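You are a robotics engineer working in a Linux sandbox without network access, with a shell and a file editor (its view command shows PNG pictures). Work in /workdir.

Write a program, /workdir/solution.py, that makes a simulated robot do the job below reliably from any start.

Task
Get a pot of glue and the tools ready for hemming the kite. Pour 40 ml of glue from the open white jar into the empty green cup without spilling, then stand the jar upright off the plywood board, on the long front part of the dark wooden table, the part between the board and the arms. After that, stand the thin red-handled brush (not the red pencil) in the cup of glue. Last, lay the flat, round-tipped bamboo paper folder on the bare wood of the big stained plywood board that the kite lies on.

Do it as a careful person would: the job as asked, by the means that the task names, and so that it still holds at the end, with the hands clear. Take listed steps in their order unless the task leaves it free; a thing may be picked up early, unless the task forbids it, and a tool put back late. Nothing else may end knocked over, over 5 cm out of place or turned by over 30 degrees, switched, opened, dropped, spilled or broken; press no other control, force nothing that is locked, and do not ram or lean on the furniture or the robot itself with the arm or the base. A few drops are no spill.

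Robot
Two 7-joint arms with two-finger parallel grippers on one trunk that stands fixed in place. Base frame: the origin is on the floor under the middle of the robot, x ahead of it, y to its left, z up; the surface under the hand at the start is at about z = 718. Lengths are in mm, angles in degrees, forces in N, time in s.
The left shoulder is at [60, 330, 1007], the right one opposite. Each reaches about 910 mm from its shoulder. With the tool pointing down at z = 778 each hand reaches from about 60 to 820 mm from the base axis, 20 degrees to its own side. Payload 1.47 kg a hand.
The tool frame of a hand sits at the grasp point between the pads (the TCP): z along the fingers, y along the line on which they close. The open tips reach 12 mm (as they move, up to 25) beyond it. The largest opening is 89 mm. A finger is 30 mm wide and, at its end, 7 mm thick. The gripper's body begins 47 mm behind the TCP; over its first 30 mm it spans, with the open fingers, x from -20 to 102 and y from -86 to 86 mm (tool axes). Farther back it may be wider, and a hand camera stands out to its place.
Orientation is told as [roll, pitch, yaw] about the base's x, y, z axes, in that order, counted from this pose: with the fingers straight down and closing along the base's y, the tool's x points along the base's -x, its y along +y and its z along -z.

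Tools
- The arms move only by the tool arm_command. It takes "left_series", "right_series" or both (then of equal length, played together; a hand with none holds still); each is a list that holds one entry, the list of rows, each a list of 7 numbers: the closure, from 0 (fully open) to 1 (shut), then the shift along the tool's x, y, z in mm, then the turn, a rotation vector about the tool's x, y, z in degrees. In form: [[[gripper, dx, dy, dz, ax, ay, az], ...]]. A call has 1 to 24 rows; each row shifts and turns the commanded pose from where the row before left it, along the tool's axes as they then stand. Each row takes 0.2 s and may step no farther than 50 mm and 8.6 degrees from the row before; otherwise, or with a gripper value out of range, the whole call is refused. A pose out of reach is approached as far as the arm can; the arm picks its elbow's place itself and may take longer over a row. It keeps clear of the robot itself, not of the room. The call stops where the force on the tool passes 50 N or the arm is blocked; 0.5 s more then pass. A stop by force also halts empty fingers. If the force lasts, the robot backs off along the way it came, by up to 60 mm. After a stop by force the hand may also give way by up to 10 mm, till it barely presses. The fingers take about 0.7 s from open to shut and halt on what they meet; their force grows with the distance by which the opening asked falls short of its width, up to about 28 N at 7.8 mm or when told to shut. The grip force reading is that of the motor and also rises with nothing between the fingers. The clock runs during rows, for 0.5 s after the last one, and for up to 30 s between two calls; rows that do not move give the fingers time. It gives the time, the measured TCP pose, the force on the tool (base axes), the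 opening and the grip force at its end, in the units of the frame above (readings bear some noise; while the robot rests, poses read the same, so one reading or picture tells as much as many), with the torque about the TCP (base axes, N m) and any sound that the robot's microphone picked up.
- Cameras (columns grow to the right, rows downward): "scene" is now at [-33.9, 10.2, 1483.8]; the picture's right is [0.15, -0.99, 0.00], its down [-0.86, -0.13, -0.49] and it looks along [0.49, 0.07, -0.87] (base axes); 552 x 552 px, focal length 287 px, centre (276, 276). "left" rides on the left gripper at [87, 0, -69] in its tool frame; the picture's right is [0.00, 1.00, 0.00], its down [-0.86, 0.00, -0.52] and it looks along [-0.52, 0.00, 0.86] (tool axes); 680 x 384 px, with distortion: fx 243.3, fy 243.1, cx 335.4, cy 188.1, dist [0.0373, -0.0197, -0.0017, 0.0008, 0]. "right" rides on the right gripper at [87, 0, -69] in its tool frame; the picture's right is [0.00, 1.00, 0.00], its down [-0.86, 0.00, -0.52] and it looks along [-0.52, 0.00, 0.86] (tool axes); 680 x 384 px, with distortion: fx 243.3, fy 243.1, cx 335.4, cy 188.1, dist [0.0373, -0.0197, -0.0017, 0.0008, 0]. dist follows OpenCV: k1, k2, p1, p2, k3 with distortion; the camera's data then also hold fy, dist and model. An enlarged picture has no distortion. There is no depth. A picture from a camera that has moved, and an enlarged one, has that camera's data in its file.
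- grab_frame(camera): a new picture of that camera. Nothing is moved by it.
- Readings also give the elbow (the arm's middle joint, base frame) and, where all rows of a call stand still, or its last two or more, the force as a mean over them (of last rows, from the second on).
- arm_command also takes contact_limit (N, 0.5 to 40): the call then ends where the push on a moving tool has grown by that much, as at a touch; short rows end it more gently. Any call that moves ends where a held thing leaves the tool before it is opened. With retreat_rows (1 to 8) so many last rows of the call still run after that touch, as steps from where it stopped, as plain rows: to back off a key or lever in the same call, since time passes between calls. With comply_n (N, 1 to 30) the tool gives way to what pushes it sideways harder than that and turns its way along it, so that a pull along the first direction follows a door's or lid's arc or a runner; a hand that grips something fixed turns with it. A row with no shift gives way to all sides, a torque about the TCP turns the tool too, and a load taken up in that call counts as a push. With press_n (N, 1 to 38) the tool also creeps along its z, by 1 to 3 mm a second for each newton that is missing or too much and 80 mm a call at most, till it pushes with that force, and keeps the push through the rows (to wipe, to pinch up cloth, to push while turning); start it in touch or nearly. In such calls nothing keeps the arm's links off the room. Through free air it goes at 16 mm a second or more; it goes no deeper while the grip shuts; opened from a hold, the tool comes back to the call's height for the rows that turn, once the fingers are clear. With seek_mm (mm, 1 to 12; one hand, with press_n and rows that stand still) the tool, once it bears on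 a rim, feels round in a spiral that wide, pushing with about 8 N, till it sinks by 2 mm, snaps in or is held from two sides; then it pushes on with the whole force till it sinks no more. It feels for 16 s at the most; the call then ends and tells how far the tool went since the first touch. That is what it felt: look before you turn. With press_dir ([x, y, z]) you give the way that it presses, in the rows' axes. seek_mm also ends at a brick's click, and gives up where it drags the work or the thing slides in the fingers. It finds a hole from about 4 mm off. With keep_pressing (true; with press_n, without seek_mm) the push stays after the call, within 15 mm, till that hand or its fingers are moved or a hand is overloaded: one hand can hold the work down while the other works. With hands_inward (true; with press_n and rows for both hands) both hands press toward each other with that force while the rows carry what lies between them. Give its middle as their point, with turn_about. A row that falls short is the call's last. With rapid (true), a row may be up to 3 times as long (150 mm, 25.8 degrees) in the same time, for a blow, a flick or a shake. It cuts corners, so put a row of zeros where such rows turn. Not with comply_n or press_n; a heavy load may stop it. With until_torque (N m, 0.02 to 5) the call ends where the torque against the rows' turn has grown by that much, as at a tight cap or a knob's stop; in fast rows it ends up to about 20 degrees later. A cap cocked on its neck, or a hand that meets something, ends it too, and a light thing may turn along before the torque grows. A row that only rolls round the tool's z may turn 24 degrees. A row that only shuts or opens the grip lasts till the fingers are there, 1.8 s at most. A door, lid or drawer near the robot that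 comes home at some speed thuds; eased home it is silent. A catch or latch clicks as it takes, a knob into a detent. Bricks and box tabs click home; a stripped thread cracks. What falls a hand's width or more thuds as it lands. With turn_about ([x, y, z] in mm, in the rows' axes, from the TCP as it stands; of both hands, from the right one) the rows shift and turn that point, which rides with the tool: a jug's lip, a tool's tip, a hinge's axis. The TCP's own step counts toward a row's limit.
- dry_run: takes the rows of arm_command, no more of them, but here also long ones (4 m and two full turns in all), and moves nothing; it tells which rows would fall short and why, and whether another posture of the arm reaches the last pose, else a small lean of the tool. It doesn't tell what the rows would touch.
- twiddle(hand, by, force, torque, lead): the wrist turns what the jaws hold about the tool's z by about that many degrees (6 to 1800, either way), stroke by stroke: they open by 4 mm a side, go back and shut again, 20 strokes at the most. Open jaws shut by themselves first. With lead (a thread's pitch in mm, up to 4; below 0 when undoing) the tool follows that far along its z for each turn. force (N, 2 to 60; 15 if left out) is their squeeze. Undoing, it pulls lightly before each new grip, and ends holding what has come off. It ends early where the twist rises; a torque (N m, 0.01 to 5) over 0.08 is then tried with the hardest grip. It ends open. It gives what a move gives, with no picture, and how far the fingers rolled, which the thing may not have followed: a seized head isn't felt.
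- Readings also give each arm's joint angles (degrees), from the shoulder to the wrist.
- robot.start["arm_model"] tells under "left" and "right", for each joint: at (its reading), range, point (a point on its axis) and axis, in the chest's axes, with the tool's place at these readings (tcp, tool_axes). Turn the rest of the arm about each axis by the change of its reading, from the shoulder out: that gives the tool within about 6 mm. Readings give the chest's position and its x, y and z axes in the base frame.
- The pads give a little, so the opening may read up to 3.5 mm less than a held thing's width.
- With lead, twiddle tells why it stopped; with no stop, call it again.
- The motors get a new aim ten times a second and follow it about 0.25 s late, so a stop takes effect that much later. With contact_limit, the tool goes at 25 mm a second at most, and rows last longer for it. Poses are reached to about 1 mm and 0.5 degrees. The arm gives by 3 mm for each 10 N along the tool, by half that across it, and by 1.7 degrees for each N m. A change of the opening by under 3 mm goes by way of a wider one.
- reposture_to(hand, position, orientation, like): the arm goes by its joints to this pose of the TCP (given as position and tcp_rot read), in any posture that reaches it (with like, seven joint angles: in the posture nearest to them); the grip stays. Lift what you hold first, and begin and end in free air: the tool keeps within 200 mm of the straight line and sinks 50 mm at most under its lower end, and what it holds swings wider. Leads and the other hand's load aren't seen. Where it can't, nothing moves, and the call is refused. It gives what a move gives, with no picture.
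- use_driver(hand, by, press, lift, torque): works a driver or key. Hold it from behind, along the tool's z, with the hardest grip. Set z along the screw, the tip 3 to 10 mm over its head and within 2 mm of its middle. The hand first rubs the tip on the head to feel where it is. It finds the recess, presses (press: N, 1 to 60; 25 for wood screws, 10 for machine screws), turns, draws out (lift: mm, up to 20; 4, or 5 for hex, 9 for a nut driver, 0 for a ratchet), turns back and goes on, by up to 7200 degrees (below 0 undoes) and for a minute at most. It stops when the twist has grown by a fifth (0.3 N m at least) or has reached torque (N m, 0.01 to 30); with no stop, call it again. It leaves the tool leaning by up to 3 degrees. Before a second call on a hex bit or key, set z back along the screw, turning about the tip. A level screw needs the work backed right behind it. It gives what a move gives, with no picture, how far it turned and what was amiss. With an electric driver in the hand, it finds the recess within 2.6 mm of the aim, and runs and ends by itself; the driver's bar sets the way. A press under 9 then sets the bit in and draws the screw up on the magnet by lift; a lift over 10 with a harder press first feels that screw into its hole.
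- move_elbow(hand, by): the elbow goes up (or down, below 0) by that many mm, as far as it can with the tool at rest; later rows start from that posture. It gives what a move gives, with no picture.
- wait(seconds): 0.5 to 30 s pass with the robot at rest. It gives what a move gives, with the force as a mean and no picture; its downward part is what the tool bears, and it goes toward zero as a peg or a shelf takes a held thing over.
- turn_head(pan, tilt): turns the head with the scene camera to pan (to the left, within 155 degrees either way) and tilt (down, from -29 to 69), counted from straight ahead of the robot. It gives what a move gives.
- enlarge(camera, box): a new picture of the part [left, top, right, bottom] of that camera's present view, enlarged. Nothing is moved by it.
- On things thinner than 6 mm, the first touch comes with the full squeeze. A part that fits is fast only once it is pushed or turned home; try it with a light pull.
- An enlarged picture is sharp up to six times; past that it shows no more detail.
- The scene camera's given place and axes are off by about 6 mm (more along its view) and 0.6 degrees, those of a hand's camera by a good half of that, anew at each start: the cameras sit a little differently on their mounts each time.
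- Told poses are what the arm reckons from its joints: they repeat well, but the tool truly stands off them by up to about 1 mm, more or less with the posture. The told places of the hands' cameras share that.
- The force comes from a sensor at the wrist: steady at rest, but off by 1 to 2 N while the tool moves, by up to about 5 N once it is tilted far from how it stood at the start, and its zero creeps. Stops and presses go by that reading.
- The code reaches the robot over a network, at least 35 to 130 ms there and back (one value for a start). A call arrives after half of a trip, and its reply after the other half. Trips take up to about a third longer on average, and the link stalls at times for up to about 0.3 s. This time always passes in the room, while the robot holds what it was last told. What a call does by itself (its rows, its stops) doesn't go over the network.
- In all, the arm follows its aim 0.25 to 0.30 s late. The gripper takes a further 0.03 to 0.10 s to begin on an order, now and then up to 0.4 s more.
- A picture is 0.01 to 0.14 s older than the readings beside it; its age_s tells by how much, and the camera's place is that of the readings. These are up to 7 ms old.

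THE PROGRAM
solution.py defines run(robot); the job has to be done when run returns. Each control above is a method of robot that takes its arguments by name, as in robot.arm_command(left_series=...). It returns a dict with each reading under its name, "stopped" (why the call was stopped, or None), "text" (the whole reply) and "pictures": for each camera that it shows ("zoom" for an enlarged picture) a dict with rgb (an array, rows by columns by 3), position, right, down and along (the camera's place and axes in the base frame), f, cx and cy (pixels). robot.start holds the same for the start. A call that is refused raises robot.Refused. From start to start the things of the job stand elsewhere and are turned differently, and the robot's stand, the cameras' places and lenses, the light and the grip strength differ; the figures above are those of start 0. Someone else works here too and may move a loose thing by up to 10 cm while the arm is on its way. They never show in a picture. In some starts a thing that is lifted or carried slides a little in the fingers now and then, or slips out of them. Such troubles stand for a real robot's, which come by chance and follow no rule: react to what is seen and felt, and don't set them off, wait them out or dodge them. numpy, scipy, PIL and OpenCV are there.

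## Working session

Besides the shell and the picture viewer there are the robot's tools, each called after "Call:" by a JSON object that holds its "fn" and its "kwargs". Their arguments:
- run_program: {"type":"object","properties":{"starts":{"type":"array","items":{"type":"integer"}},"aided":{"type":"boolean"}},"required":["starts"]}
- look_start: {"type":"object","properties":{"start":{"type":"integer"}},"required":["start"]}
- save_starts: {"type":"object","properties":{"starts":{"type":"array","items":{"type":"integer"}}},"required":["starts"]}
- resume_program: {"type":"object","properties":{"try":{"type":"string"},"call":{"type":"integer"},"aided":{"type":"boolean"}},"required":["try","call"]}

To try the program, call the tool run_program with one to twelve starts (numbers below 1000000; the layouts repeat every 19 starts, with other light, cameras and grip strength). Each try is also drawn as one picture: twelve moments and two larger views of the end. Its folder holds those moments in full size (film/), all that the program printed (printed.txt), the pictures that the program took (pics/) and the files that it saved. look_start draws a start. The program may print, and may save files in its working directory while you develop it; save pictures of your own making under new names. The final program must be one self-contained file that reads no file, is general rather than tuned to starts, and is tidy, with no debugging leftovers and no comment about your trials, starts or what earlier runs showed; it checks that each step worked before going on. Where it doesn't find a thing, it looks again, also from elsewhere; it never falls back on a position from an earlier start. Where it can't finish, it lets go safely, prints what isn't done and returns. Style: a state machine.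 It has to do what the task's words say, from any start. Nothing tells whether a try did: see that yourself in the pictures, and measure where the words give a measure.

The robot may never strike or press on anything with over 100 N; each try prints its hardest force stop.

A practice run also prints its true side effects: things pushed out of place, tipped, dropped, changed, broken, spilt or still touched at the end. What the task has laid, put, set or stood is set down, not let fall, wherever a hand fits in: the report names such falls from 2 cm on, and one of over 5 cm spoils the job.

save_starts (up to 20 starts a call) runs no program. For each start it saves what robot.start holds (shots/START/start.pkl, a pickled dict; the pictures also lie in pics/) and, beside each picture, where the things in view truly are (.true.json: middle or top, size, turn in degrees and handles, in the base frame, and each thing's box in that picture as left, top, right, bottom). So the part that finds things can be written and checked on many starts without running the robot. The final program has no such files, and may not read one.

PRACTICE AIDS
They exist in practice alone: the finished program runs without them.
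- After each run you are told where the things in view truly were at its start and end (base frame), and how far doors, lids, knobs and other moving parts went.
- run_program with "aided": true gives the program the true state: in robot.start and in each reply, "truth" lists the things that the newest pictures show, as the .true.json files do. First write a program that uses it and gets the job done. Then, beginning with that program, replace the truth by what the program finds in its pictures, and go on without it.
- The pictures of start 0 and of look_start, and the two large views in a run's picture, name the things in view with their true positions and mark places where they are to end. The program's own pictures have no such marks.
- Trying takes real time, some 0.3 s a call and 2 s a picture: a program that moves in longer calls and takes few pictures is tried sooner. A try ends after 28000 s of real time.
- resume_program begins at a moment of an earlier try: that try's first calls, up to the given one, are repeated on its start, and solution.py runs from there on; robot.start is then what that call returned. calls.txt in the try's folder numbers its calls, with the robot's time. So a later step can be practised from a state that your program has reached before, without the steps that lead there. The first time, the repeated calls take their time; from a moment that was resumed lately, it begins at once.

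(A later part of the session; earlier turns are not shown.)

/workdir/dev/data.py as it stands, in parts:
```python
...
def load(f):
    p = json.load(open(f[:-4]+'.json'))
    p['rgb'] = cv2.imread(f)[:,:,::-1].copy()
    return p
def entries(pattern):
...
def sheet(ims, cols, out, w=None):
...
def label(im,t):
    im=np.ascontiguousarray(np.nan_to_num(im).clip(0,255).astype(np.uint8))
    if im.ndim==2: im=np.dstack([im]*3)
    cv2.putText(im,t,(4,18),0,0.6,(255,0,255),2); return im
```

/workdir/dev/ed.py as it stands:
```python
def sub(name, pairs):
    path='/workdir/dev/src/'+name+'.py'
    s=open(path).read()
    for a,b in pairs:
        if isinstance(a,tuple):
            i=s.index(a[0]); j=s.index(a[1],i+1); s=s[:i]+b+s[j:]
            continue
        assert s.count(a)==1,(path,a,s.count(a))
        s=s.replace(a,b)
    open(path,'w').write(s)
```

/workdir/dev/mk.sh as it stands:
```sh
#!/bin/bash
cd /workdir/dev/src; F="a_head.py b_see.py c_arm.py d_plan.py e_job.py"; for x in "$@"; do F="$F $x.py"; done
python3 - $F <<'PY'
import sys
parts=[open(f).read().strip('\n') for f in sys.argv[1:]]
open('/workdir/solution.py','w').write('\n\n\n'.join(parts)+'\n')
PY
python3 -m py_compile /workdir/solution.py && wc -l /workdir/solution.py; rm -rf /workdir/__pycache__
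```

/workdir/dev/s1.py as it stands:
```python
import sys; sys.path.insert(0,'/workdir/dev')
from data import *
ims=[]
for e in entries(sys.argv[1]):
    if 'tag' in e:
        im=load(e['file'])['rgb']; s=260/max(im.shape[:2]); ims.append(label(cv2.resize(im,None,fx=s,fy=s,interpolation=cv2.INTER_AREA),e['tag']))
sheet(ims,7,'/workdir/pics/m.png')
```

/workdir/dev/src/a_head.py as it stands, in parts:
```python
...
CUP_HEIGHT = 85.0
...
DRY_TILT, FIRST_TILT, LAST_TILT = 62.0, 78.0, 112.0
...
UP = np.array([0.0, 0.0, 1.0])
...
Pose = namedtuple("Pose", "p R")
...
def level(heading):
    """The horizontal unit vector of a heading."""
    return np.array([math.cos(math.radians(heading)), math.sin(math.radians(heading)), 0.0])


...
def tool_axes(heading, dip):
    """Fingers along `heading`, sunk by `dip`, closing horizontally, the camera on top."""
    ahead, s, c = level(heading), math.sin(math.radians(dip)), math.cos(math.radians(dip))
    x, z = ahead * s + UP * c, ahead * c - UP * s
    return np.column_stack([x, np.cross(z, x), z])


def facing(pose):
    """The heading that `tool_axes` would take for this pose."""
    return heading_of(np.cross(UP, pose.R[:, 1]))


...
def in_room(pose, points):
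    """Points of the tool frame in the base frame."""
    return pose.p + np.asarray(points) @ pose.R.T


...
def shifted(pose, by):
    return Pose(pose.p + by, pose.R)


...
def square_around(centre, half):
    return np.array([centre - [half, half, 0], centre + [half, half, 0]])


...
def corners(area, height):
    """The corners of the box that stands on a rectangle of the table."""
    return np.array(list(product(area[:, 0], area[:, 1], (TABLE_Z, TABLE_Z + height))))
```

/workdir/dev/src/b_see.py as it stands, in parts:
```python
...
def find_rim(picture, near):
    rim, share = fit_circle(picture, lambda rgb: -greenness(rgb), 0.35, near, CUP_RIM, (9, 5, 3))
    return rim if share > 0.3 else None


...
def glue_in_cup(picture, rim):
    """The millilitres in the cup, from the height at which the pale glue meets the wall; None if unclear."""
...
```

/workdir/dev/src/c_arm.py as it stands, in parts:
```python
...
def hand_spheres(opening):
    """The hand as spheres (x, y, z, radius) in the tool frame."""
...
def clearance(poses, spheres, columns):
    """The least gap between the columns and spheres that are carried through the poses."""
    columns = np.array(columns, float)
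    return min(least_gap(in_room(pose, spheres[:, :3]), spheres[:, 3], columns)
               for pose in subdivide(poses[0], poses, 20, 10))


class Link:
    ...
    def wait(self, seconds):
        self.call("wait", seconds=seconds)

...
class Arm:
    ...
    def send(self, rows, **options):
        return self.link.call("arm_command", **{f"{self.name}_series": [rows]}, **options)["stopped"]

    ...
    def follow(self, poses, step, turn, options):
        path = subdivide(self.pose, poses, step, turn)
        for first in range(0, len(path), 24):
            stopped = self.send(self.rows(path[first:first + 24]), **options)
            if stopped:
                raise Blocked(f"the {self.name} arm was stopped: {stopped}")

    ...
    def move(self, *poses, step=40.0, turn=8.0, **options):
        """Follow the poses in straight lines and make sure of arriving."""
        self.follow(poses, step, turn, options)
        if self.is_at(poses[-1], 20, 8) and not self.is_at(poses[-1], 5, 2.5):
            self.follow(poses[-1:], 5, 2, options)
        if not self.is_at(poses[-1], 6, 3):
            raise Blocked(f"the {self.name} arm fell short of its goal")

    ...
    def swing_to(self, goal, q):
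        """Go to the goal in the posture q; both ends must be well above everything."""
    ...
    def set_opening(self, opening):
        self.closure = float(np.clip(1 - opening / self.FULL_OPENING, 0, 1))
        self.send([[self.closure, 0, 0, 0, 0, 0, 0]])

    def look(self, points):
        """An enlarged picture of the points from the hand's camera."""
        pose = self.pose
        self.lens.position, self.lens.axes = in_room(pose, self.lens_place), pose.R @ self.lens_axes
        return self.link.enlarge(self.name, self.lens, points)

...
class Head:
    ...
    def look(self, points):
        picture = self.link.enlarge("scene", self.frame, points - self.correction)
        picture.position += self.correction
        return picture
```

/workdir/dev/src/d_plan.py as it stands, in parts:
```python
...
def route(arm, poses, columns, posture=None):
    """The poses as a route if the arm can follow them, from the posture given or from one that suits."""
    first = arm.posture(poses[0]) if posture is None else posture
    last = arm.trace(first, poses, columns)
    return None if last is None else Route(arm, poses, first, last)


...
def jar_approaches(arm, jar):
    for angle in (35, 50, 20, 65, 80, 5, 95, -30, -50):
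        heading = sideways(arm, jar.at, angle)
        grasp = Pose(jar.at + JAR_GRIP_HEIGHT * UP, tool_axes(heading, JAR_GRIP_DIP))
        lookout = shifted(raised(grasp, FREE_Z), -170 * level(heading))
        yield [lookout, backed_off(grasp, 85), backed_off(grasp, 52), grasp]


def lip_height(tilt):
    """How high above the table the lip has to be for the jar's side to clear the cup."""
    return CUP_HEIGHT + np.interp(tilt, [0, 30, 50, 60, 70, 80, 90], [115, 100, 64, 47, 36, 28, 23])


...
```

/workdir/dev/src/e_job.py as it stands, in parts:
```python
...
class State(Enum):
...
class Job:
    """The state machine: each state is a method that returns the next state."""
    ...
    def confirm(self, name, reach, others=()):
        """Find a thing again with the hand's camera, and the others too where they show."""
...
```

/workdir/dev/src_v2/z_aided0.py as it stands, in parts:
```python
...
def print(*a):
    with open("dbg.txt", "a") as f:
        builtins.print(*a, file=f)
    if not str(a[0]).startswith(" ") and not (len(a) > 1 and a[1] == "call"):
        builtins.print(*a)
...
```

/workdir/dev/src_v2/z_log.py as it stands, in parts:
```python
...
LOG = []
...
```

Call:
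{"fn": "run_program", "kwargs": {"starts": [0,3], "aided": true}}

```text
start 0: the program ran to its end; ended at 199 s after 142 calls; force stops 0; side effects: none; picture: runs/019_start0/film.png
truly, at the start (base frame, mm): glue jar middle [719.0, 20.0, 766.0], turned 116.0 degrees; rinse cup middle [528.0, 60.0, 761.0], turned 35.0 degrees; bench front leaf top [375.0, 98.0, 718.0], turned -90.0 degrees; glue brush middle [677.0, -249.0, 723.0], turned -84.0 degrees; bamboo paper folder middle [488.0, -126.0, 721.0], turned -5.0 degrees; plywood work board top [910.0, -180.0, 720.0], turned -90.0 degrees; paper offcut middle [490.0, -287.0, 720.0], its own corners [[468.0, -248.0, 718.0], [478.0, -300.0, 722.0], [507.0, -330.0, 718.0], [499.0, -226.0, 718.0]], 100% lying open; paper offcut middle [522.0, -253.0, 719.0], its own corners [[500.0, -223.0, 718.0], [469.0, -245.0, 718.0], [558.0, -286.0, 718.0], [555.0, -253.0, 718.0]], 100% lying open; paper offcut middle [552.0, -220.0, 719.0], its own corners [[532.0, -207.0, 723.0], [535.0, -244.0, 719.0], [567.0, -255.0, 718.0], [568.0, -195.0, 718.0]], 100% lying open; paper offcut middle [485.0, -358.0, 720.0], its own corners [[449.0, -344.0, 718.0], [460.0, -370.0, 718.0], [494.0, -373.0, 721.0], [518.0, -345.0, 718.0]], 100% lying open
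truly, at the end (base frame, mm): glue jar middle [321.0, 224.0, 764.0], turned 161.0 degrees; rinse cup middle [528.0, 60.0, 761.0], turned 35.0 degrees; bench front leaf top [375.0, 98.0, 718.0], turned -90.0 degrees; glue brush middle [677.0, -249.0, 723.0], turned -84.0 degrees; bamboo paper folder middle [488.0, -126.0, 721.0], turned -5.0 degrees; plywood work board top [910.0, -180.0, 720.0], turned -90.0 degrees; thread spool middle [485.0, 570.0, 739.0], turned -90.0 degrees; clothes peg middle [495.0, 640.0, 723.0], turned -70.0 degrees; clothes peg middle [570.0, 650.0, 723.0], turned -20.0 degrees; line spool middle [505.0, -428.0, 738.0], turned -70.0 degrees; pencil middle [630.0, 590.0, 722.0], turned -2.0 degrees; small open bag middle [505.0, -428.0, 734.0]
END t 198.9

start 3: the program ran to its end; ended at 253 s after 181 calls; force stops 0; side effects: none; picture: runs/019_start3/film.png
truly, at the start (base frame, mm): glue jar middle [808.0, 20.0, 766.0], turned 102.0 degrees; rinse cup middle [417.0, 80.0, 761.0], turned 58.0 degrees; bench front leaf top [375.0, 97.0, 718.0], turned -90.0 degrees; glue brush middle [661.0, -213.0, 723.0], turned 78.0 degrees; bamboo paper folder middle [511.0, 93.0, 721.0], turned -101.0 degrees; plywood work board top [910.0, -180.0, 720.0], turned -90.0 degrees; paper offcut middle [522.0, -253.0, 719.0], its own corners [[500.0, -223.0, 718.0], [469.0, -246.0, 718.0], [558.0, -286.0, 718.0], [555.0, -253.0, 718.0]], 100% lying open; paper offcut middle [490.0, -287.0, 720.0], its own corners [[468.0, -248.0, 718.0], [478.0, -300.0, 722.0], [507.0, -330.0, 718.0], [499.0, -226.0, 718.0]], 100% lying open; paper offcut middle [552.0, -220.0, 719.0], its own corners [[532.0, -207.0, 723.0], [535.0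, -244.0, 719.0], [567.0, -255.0, 718.0], [568.0, -196.0, 718.0]], 100% lying open; paper offcut middle [547.0, -314.0, 720.0], its own corners [[542.0, -289.0, 718.0], [533.0, -330.0, 718.0], [558.0, -323.0, 720.0], [559.0, -303.0, 718.0]], 100% lying open; paper offcut middle [523.0, -335.0, 720.0], its own corners [[502.0, -327.0, 719.0], [507.0, -337.0, 719.0], [545.0, -350.0, 718.0], [531.0, -328.0, 718.0]], 100% lying open; paper offcut middle [485.0, -358.0, 720.0], its own corners [[449.0, -344.0, 718.0], [460.0, -370.0, 718.0], [494.0, -373.0, 721.0], [518.0, -345.0, 718.0]], 100% lying open; line spool middle [505.0, -428.0, 738.0], turned -70.0 degrees; small open bag middle [505.0, -428.0, 734.0]; paper scrap middle [713.0, -67.0, 721.0], its own corners [[700.0, -63.0, 720.0], [715.0, -80.0, 720.0], [724.0, -74.0, 720.0], [712.0, -53.0, 720.0]], 100% lying open
truly, at the end (base frame, mm): glue jar middle [255.0, 1.0, 764.0], turned -170.0 degrees; rinse cup middle [417.0, 80.0, 761.0], turned 58.0 degrees; bench front leaf top [375.0, 97.0, 718.0], turned -90.0 degrees; glue brush middle [661.0, -213.0, 723.0], turned 78.0 degrees; bamboo paper folder middle [511.0, 93.0, 721.0], turned -101.0 degrees; plywood work board top [910.0, -180.0, 720.0], turned -90.0 degrees; thread spool middle [485.0, 570.0, 739.0], turned -90.0 degrees; clothes peg middle [495.0, 640.0, 723.0], turned -70.0 degrees; clothes peg middle [570.0, 650.0, 723.0], turned -20.0 degrees; pencil middle [630.0, 590.0, 722.0], turned -2.0 degrees; line spool middle [505.0, -428.0, 738.0], turned -70.0 degrees; small open bag middle [505.0, -428.0, 734.0]
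BRING_JAR: the jar has slid in the fingers
END t 252.8
```

```bash
cd /workdir; for s in 0 3; do grep -E "^  R" runs/019_start$s/dbg.txt | tr '\n' ';'; echo; done
```

```text
  R 82.0 0.4 0.0 None;  R 84.0 2.0 0.0 None;  R 86.0 23.4 0.0 None;  R 88.0 32.1 8.5 22.6;  R 90.0 41.2 20.7 25.1;  R 92.0 44.1 32.2 38.3;  R 93.2 43.2 31.7 37.2;  R 94.4 48.2 31.9 37.2;  R 95.60000000000001 43.7 33.4 38.1;  R 96.80000000000001 48.4 35.9 44.3;  R 98.00000000000001 49.0 46.2 48.7;  R 99.20000000000002 55.7 56.6 58.9;  R end 59.6;
  R 82.0 4.2 2.2 None;  R 84.0 30.3 11.4 23.8;  R 86.0 37.7 32.4 43.9;  R 87.2 44.4 31.6 44.3;  R 88.4 43.5 36.1 45.2;  R 89.60000000000001 46.3 37.5 45.6;  R 90.80000000000001 46.2 37.4 45.7;  R 92.00000000000001 44.5 40.4 45.1;  R 93.20000000000002 45.7 41.5 44.8;  R 94.40000000000002 46.9 45.8 53.5;  R 95.60000000000002 48.1 46.3 47.8;  R 96.80000000000003 46.5 45.5 46.1;  R 98.00000000000003 50.9 55.4 59.9;  R end 55.2;
```

```bash
cd /workdir; cat > dev/s6.py <<'EOF'
import sys; sys.path.insert(0,'/workdir/dev')
from data import *
E=[e for e in entries(sys.argv[1]) if 'tag' in e and e['tag'][:4] in ('POUR','CHEC')]
rows=[]
for kind in ('POUR','CHEC'):
    r=[]
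    for e in [e for e in E if e['tag'][:4]==kind][-12:]:
        im=load(e['file'])['rgb']; h,w=im.shape[:2]
        im=im[:h*2//3,w//2-h//2:w//2+h//2] if kind=='POUR' else im[h//6:h*5//6,w//2-h//2:w//2+h//2]
        r.append(label(cv2.resize(im,(300,200),interpolation=cv2.INTER_AREA)*1.3,e['tag']))
    rows.append(r)
sheet(rows[0][:6]+rows[1][:6]+rows[0][6:]+rows[1][6:],6,sys.argv[2])
EOF
python3 dev/s6.py 019_start0 pics/m.png; python3 dev/s6.py 019_start3 pics/m2.png
```

```text
(no output)
```

View /workdir/pics/m.png

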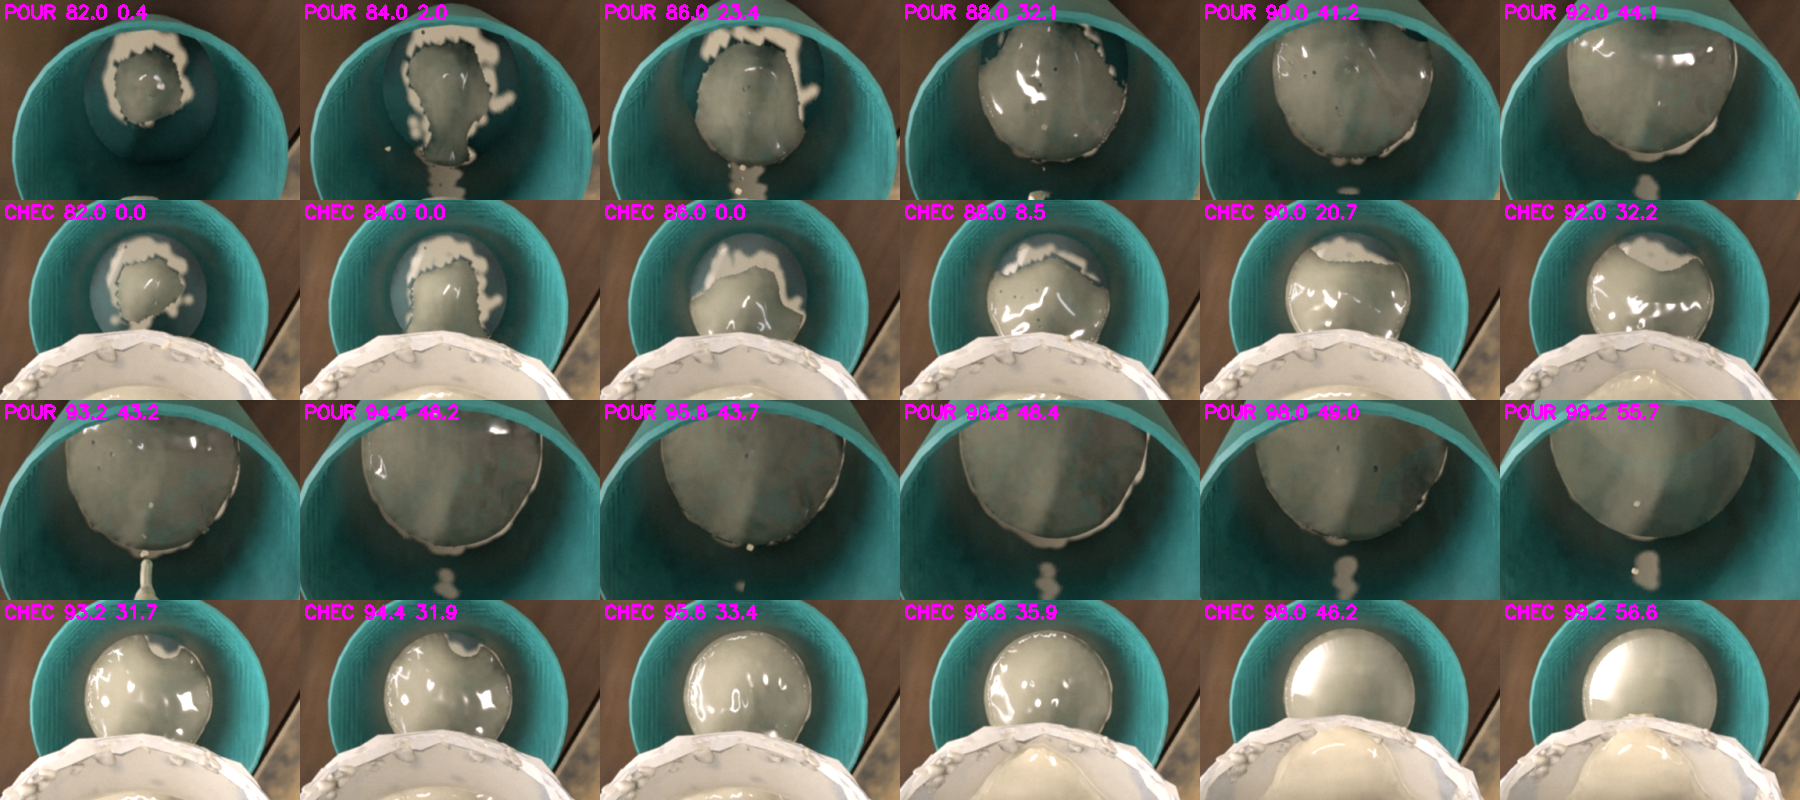

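View /workdir/pics/m2.png

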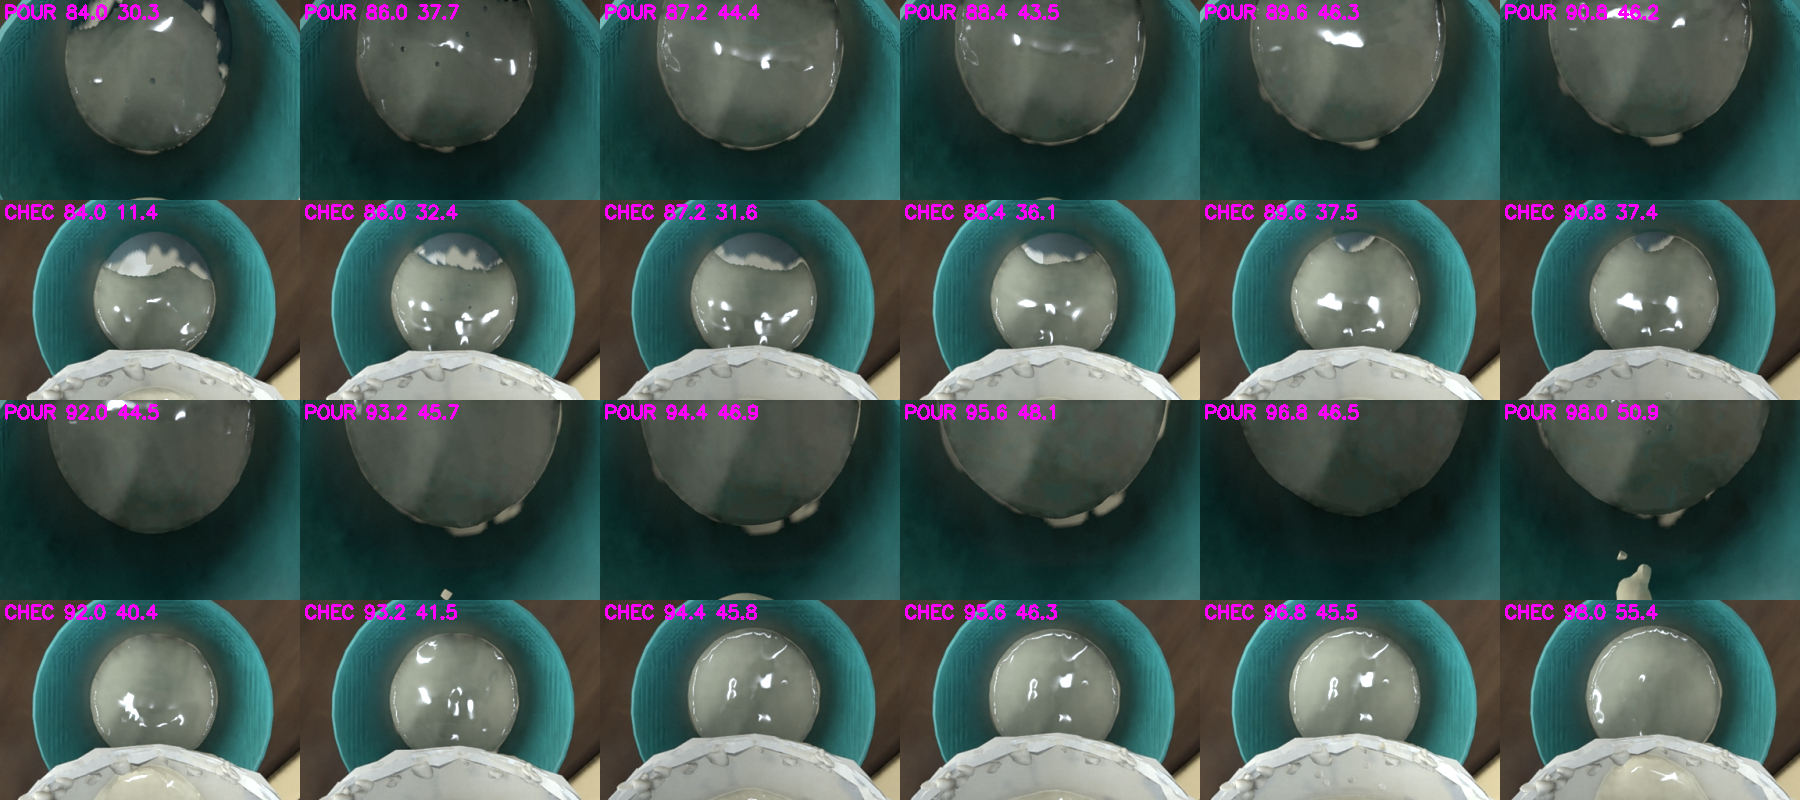

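```bash
cd /workdir; python3 - <<'EOF'
import sys; sys.path.insert(0,'dev')
from ed import sub
sub('d_plan',[('''    """The tilted jar with its lip over the middle of the cup."""
    lip = cup.at + (lip_height(tilt) + higher) * UP + 3 * level(heading)
''','''    """The tilted jar with its lip a little beyond the middle of the cup, since slow glue creeps back under it."""
    lip = cup.at + (lip_height(tilt) + higher) * UP + np.interp(tilt, [DRY_TILT, 85], [3, 11]) * level(heading)
''')])
EOF
cat > dev/src/z_exp4.py <<'EOF'
def head_level(job):
    cup = job.things["cup"]
    P = job.head.look(corners(square_around(cup.at, 45), 90))
    rim = find_rim(P, cup.at + CUP_HEIGHT * UP)
    g = None if rim is None else glue_in_cup(P, rim)
    LOG[-1]["tag"] = f"HEAD {job.tilt:.1f} {g and round(g, 1)}"
    return g and round(float(g), 1)
def take_brush(self):
    print("R rest", round(self.glue, 1), "head", head_level(self))
    cup, columns = self.things["cup"], self.columns()[1:]
    for arm in self.arms:
        for poses in jar_approaches(arm, cup):
            g = poses[-1]
            high = Pose(g.p + 125 * UP, g.R)
            for way in (1, -1):
                def rolled(a, dip):
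                    return Pose(high.p, tool_axes(facing(g), dip) @ Rotation.from_euler("z", way * a, degrees=True).as_matrix())
                roll = [high, rolled(60, 15), rolled(120, 8), rolled(160, 0)]
                found = clearance(poses + roll, hand_spheres(89), columns) > 10 and route(arm, poses + roll, columns)
                if found:
                    self.arm = arm
                    arm.swing_to(poses[0], found.first_posture)
                    arm.set_opening(89)
                    seen = self.confirm("cup", 60)
                    arm.move(*[shifted(p, seen.at - cup.at) for p in poses[1:]], step=20)
                    arm.set_opening(0)
                    arm.follow(roll, 25, 8, {})
                    self.link.wait(6)
                    for _ in range(2):
                        arm.follow([shifted(roll[-1], s * UP) for s in (30, 0) * 6], 40, 8, {})
                    arm.follow(roll[::-1], 25, 8, {})
                    self.link.wait(1)
                    arm.look(in_room(arm.pose, list(product((25, 65), (-42, 42), (-55, 25)))))
                    LOG[-1]["tag"] = "LEFT 0 0"
                    self.head.look(corners(square_around(cup.at, 90), 250))
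                    LOG[-1]["tag"] = "LEFT 0 1"
                    json.dump(LOG, open("log.json", "w"))
                    return State.DONE
    print("no way")
    return State.DONE
Job.take_brush = take_brush
EOF
dev/mk.sh z_log z_exp4
```

```text
1730 /workdir/solution.py
```

Call:
{"fn": "run_program", "kwargs": {"starts": [0], "aided": true}}

```text
start 0: the program ran to its end; ended at 127 s after 88 calls; force stops 0; side effects: spilled 31 ml or g; rinse cup was pushed out of place; rinse cup is still touched; something was spilt; picture: runs/020_start0/film.png
truly, at the start (base frame, mm): glue jar middle [719.0, 20.0, 766.0], turned 116.0 degrees; rinse cup middle [528.0, 60.0, 761.0], turned 35.0 degrees; bench front leaf top [375.0, 98.0, 718.0], turned -90.0 degrees; glue brush middle [677.0, -249.0, 723.0], turned -84.0 degrees; bamboo paper folder middle [488.0, -126.0, 721.0], turned -5.0 degrees; plywood work board top [910.0, -180.0, 720.0], turned -90.0 degrees; paper offcut middle [490.0, -287.0, 720.0], its own corners [[468.0, -248.0, 718.0], [478.0, -300.0, 722.0], [507.0, -330.0, 718.0], [499.0, -226.0, 718.0]], 100% lying open; paper offcut middle [522.0, -253.0, 719.0], its own corners [[500.0, -223.0, 718.0], [469.0, -245.0, 718.0], [558.0, -286.0, 718.0], [555.0, -253.0, 718.0]], 100% lying open; paper offcut middle [552.0, -220.0, 719.0], its own corners [[532.0, -207.0, 723.0], [535.0, -244.0, 719.0], [567.0, -255.0, 718.0], [568.0, -195.0, 718.0]], 100% lying open; paper offcut middle [485.0, -358.0, 720.0], its own corners [[449.0, -344.0, 718.0], [460.0, -370.0, 718.0], [494.0, -373.0, 721.0], [518.0, -345.0, 718.0]], 100% lying open
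truly, at the end (base frame, mm): glue jar middle [385.0, 249.0, 764.0], turned 143.0 degrees; rinse cup middle [528.0, 62.0, 889.0], turned 43.0 degrees; bench front leaf top [375.0, 98.0, 718.0], turned -90.0 degrees; glue brush middle [677.0, -249.0, 723.0], turned -84.0 degrees; bamboo paper folder middle [488.0, -126.0, 721.0], turned -5.0 degrees; plywood work board top [910.0, -180.0, 720.0], turned -90.0 degrees; paper scrap middle [713.0, -67.0, 721.0], its own corners [[700.0, -62.0, 720.0], [715.0, -80.0, 720.0], [724.0, -74.0, 720.0], [712.0, -53.0, 720.0]], 100% lying open; paper offcut middle [552.0, -220.0, 719.0], its own corners [[532.0, -207.0, 723.0], [535.0, -244.0, 719.0], [567.0, -255.0, 718.0], [568.0, -195.0, 718.0]], 100% lying open; paper offcut middle [522.0, -253.0, 719.0], its own corners [[500.0, -223.0, 718.0], [469.0, -245.0, 718.0], [558.0, -286.0, 718.0], [555.0, -253.0, 718.0]], 100% lying open; thread spool middle [485.0, 570.0, 739.0], turned -90.0 degrees; clothes peg middle [495.0, 640.0, 723.0], turned -70.0 degrees; paper offcut middle [490.0, -287.0, 720.0], its own corners [[468.0, -248.0, 718.0], [478.0, -300.0, 722.0], [507.0, -330.0, 718.0], [499.0, -226.0, 718.0]], 100% lying open; clothes peg middle [570.0, 650.0, 723.0], turned -20.0 degrees; paper offcut middle [547.0, -314.0, 720.0], its own corners [[542.0, -289.0, 718.0], [533.0, -330.0, 718.0], [558.0, -323.0, 720.0], [559.0, -303.0, 718.0]], 100% lying open; glue jar cap middle [903.0, -23.0, 727.0], turned -90.0 degrees; paper offcut middle [523.0, -335.0, 720.0], its own corners [[502.0, -327.0, 719.0], [507.0, -337.0, 719.0], [545.0, -349.0, 718.0], [531.0, -328.0, 718.0]], 100% lying open
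R rest 42.6 head 41.7
END t 126.8
```

```bash
cd /workdir; python3 dev/s1.py 020_start0
```

```text
(no output)
```

View /workdir/pics/m.png

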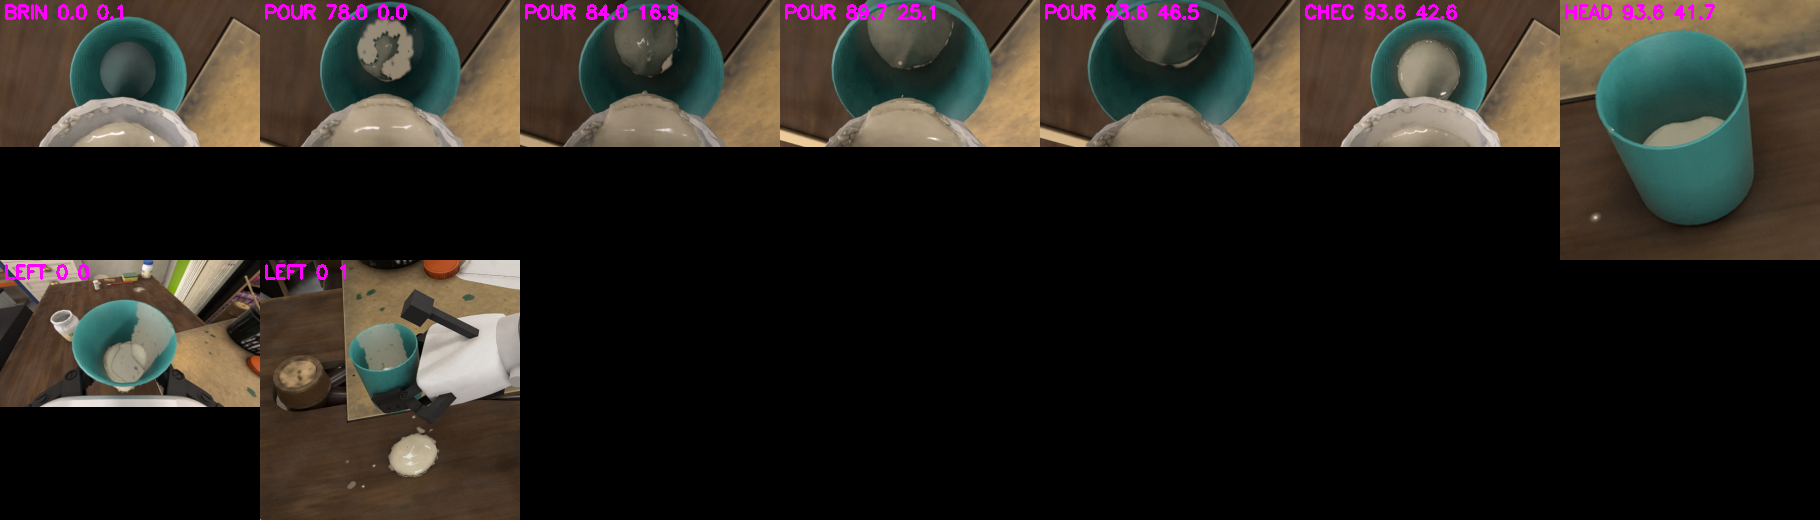

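```bash
cd /workdir; for d in runs/01[0-9]_* runs/020*; do echo "$(stat -c '%y' $d/solution.py | cut -c9-16) $(stat -c '%y' $d/log.json | cut -c12-16) $(basename $d)"; done | awk '{printf "%s %s %s %s | ", $1,$2,$3,$4} END{print ""}'; python3 - <<'EOF'
import sys; sys.path.insert(0,'/workdir/dev')
from data import *
ims=[load(e['file'])['rgb'] for e in entries('020_start0') if e.get('tag','')[:4] in('LEFT','HEAD')]
ims=[cv2.resize(i,None,fx=450/i.shape[0],fy=450/i.shape[0]) for i in ims]
cv2.imwrite('pics/m.png',np.hstack(ims)[:,:,::-1])
EOF
```

```text
23 17:36 17:42 010_start20 | 23 17:38 17:45 010_start21 | 23 17:36 17:42 010_start23 | 23 17:38 17:44 010_start24 | 23 17:37 17:48 010_start25 | 23 17:37 17:44 010_start26 | 23 17:38 17:44 010_start28 | 23 17:36 17:47 010_start30 | 23 17:37 17:44 010_start32 | 23 17:36 17:43 010_start33 | 23 17:38 17:44 010_start36 | 23 17:37 17:44 010_start37 | 23 17:52 011_start15  | 23 18:05 18:15 012_start0 | 23 18:05 18:15 012_start10 | 23 18:05 18:16 012_start21 | 23 18:05 18:15 012_start3 | 23 18:39 18:48 013_start0 | 23 18:39 18:50 013_start3 | 23 18:58 19:17 014_start14 | 23 18:58 19:14 014_start15 | 23 18:58 19:38 014_start25 | 23 18:59 19:12 014_start3 | 23 18:59 19:13 014_start30 | 23 18:58 19:17 014_start36 | 23 19:55 20:14 015_start0 | 23 19:55 20:09 015_start2 | 23 19:55 20:05 015_start25 | 23 19:55 20:09 015_start3 | 23 20:51 21:03 016_start0 | 23 20:51 21:06 016_start25 | 23 20:51 21:04 016_start3 | 23 21:12 21:46 017_start0 | 23 21:54 22:48 018_start0 | 23 23:39 00:04 019_start0 | 23 23:39 00:05 019_start3 | 24 00:11 00:21 020_start0 | stat: cannot statx 'runs/011_start15/log.json': No such file or directory
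```

View /workdir/pics/m.png

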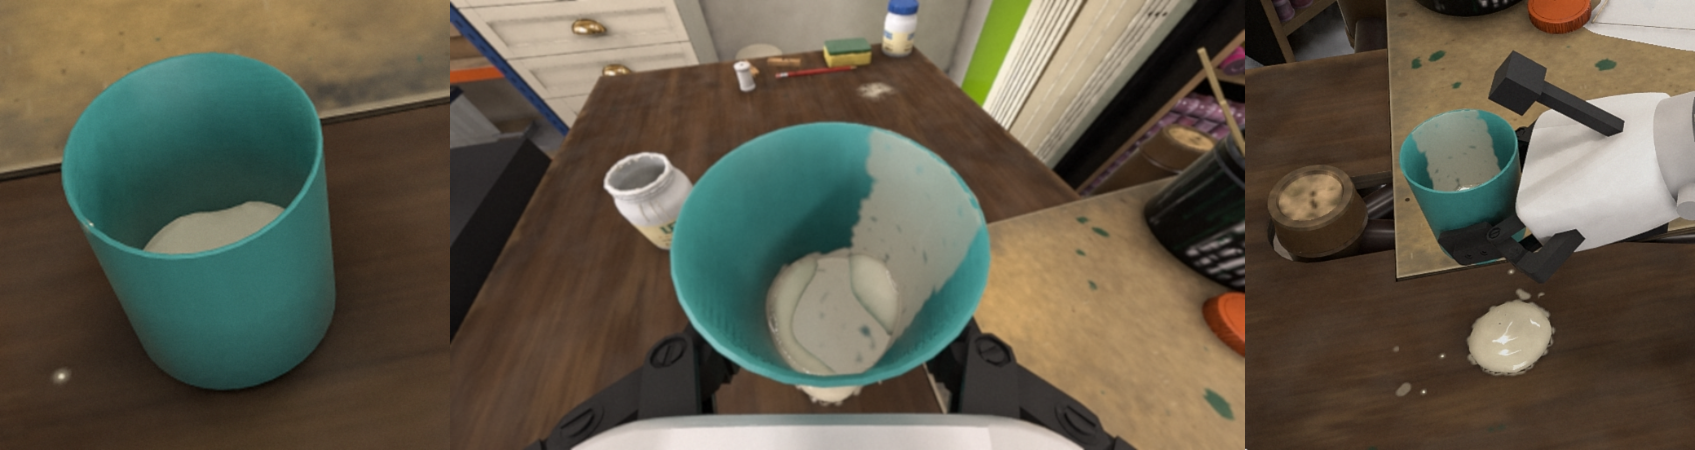

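```bash
cd /workdir; python3 - <<'EOF'
p='dev/src/z_exp4.py'; s=open(p).read()
s=s.replace('self.link.wait(6)\n','self.link.wait(8)\n')
s=s.replace('''arm.follow([shifted(roll[-1], s * UP) for s in (30, 0) * 6], 40, 8, {})''','''arm.send(arm.rows([shifted(roll[-1], s * UP) for s in (70, 0) * 6]), rapid=True)''')
s+='''
_set = Job.set_jar_down
def set_jar_down(self):
    if self.done["glue"]:
        head_level(self)
    return _set(self)
Job.set_jar_down = set_jar_down
_run = run
def run(robot):
    global GLUE_ML
    GLUE_ML = 44.0 + 2 * (int(abs(robot.start["left_position"][0]) * 10) % 5)
    print("target", GLUE_ML)
    _run(robot)
'''
open(p,'w').write(s)
EOF
dev/mk.sh z_log z_exp4
```

```text
1743 /workdir/solution.py
```

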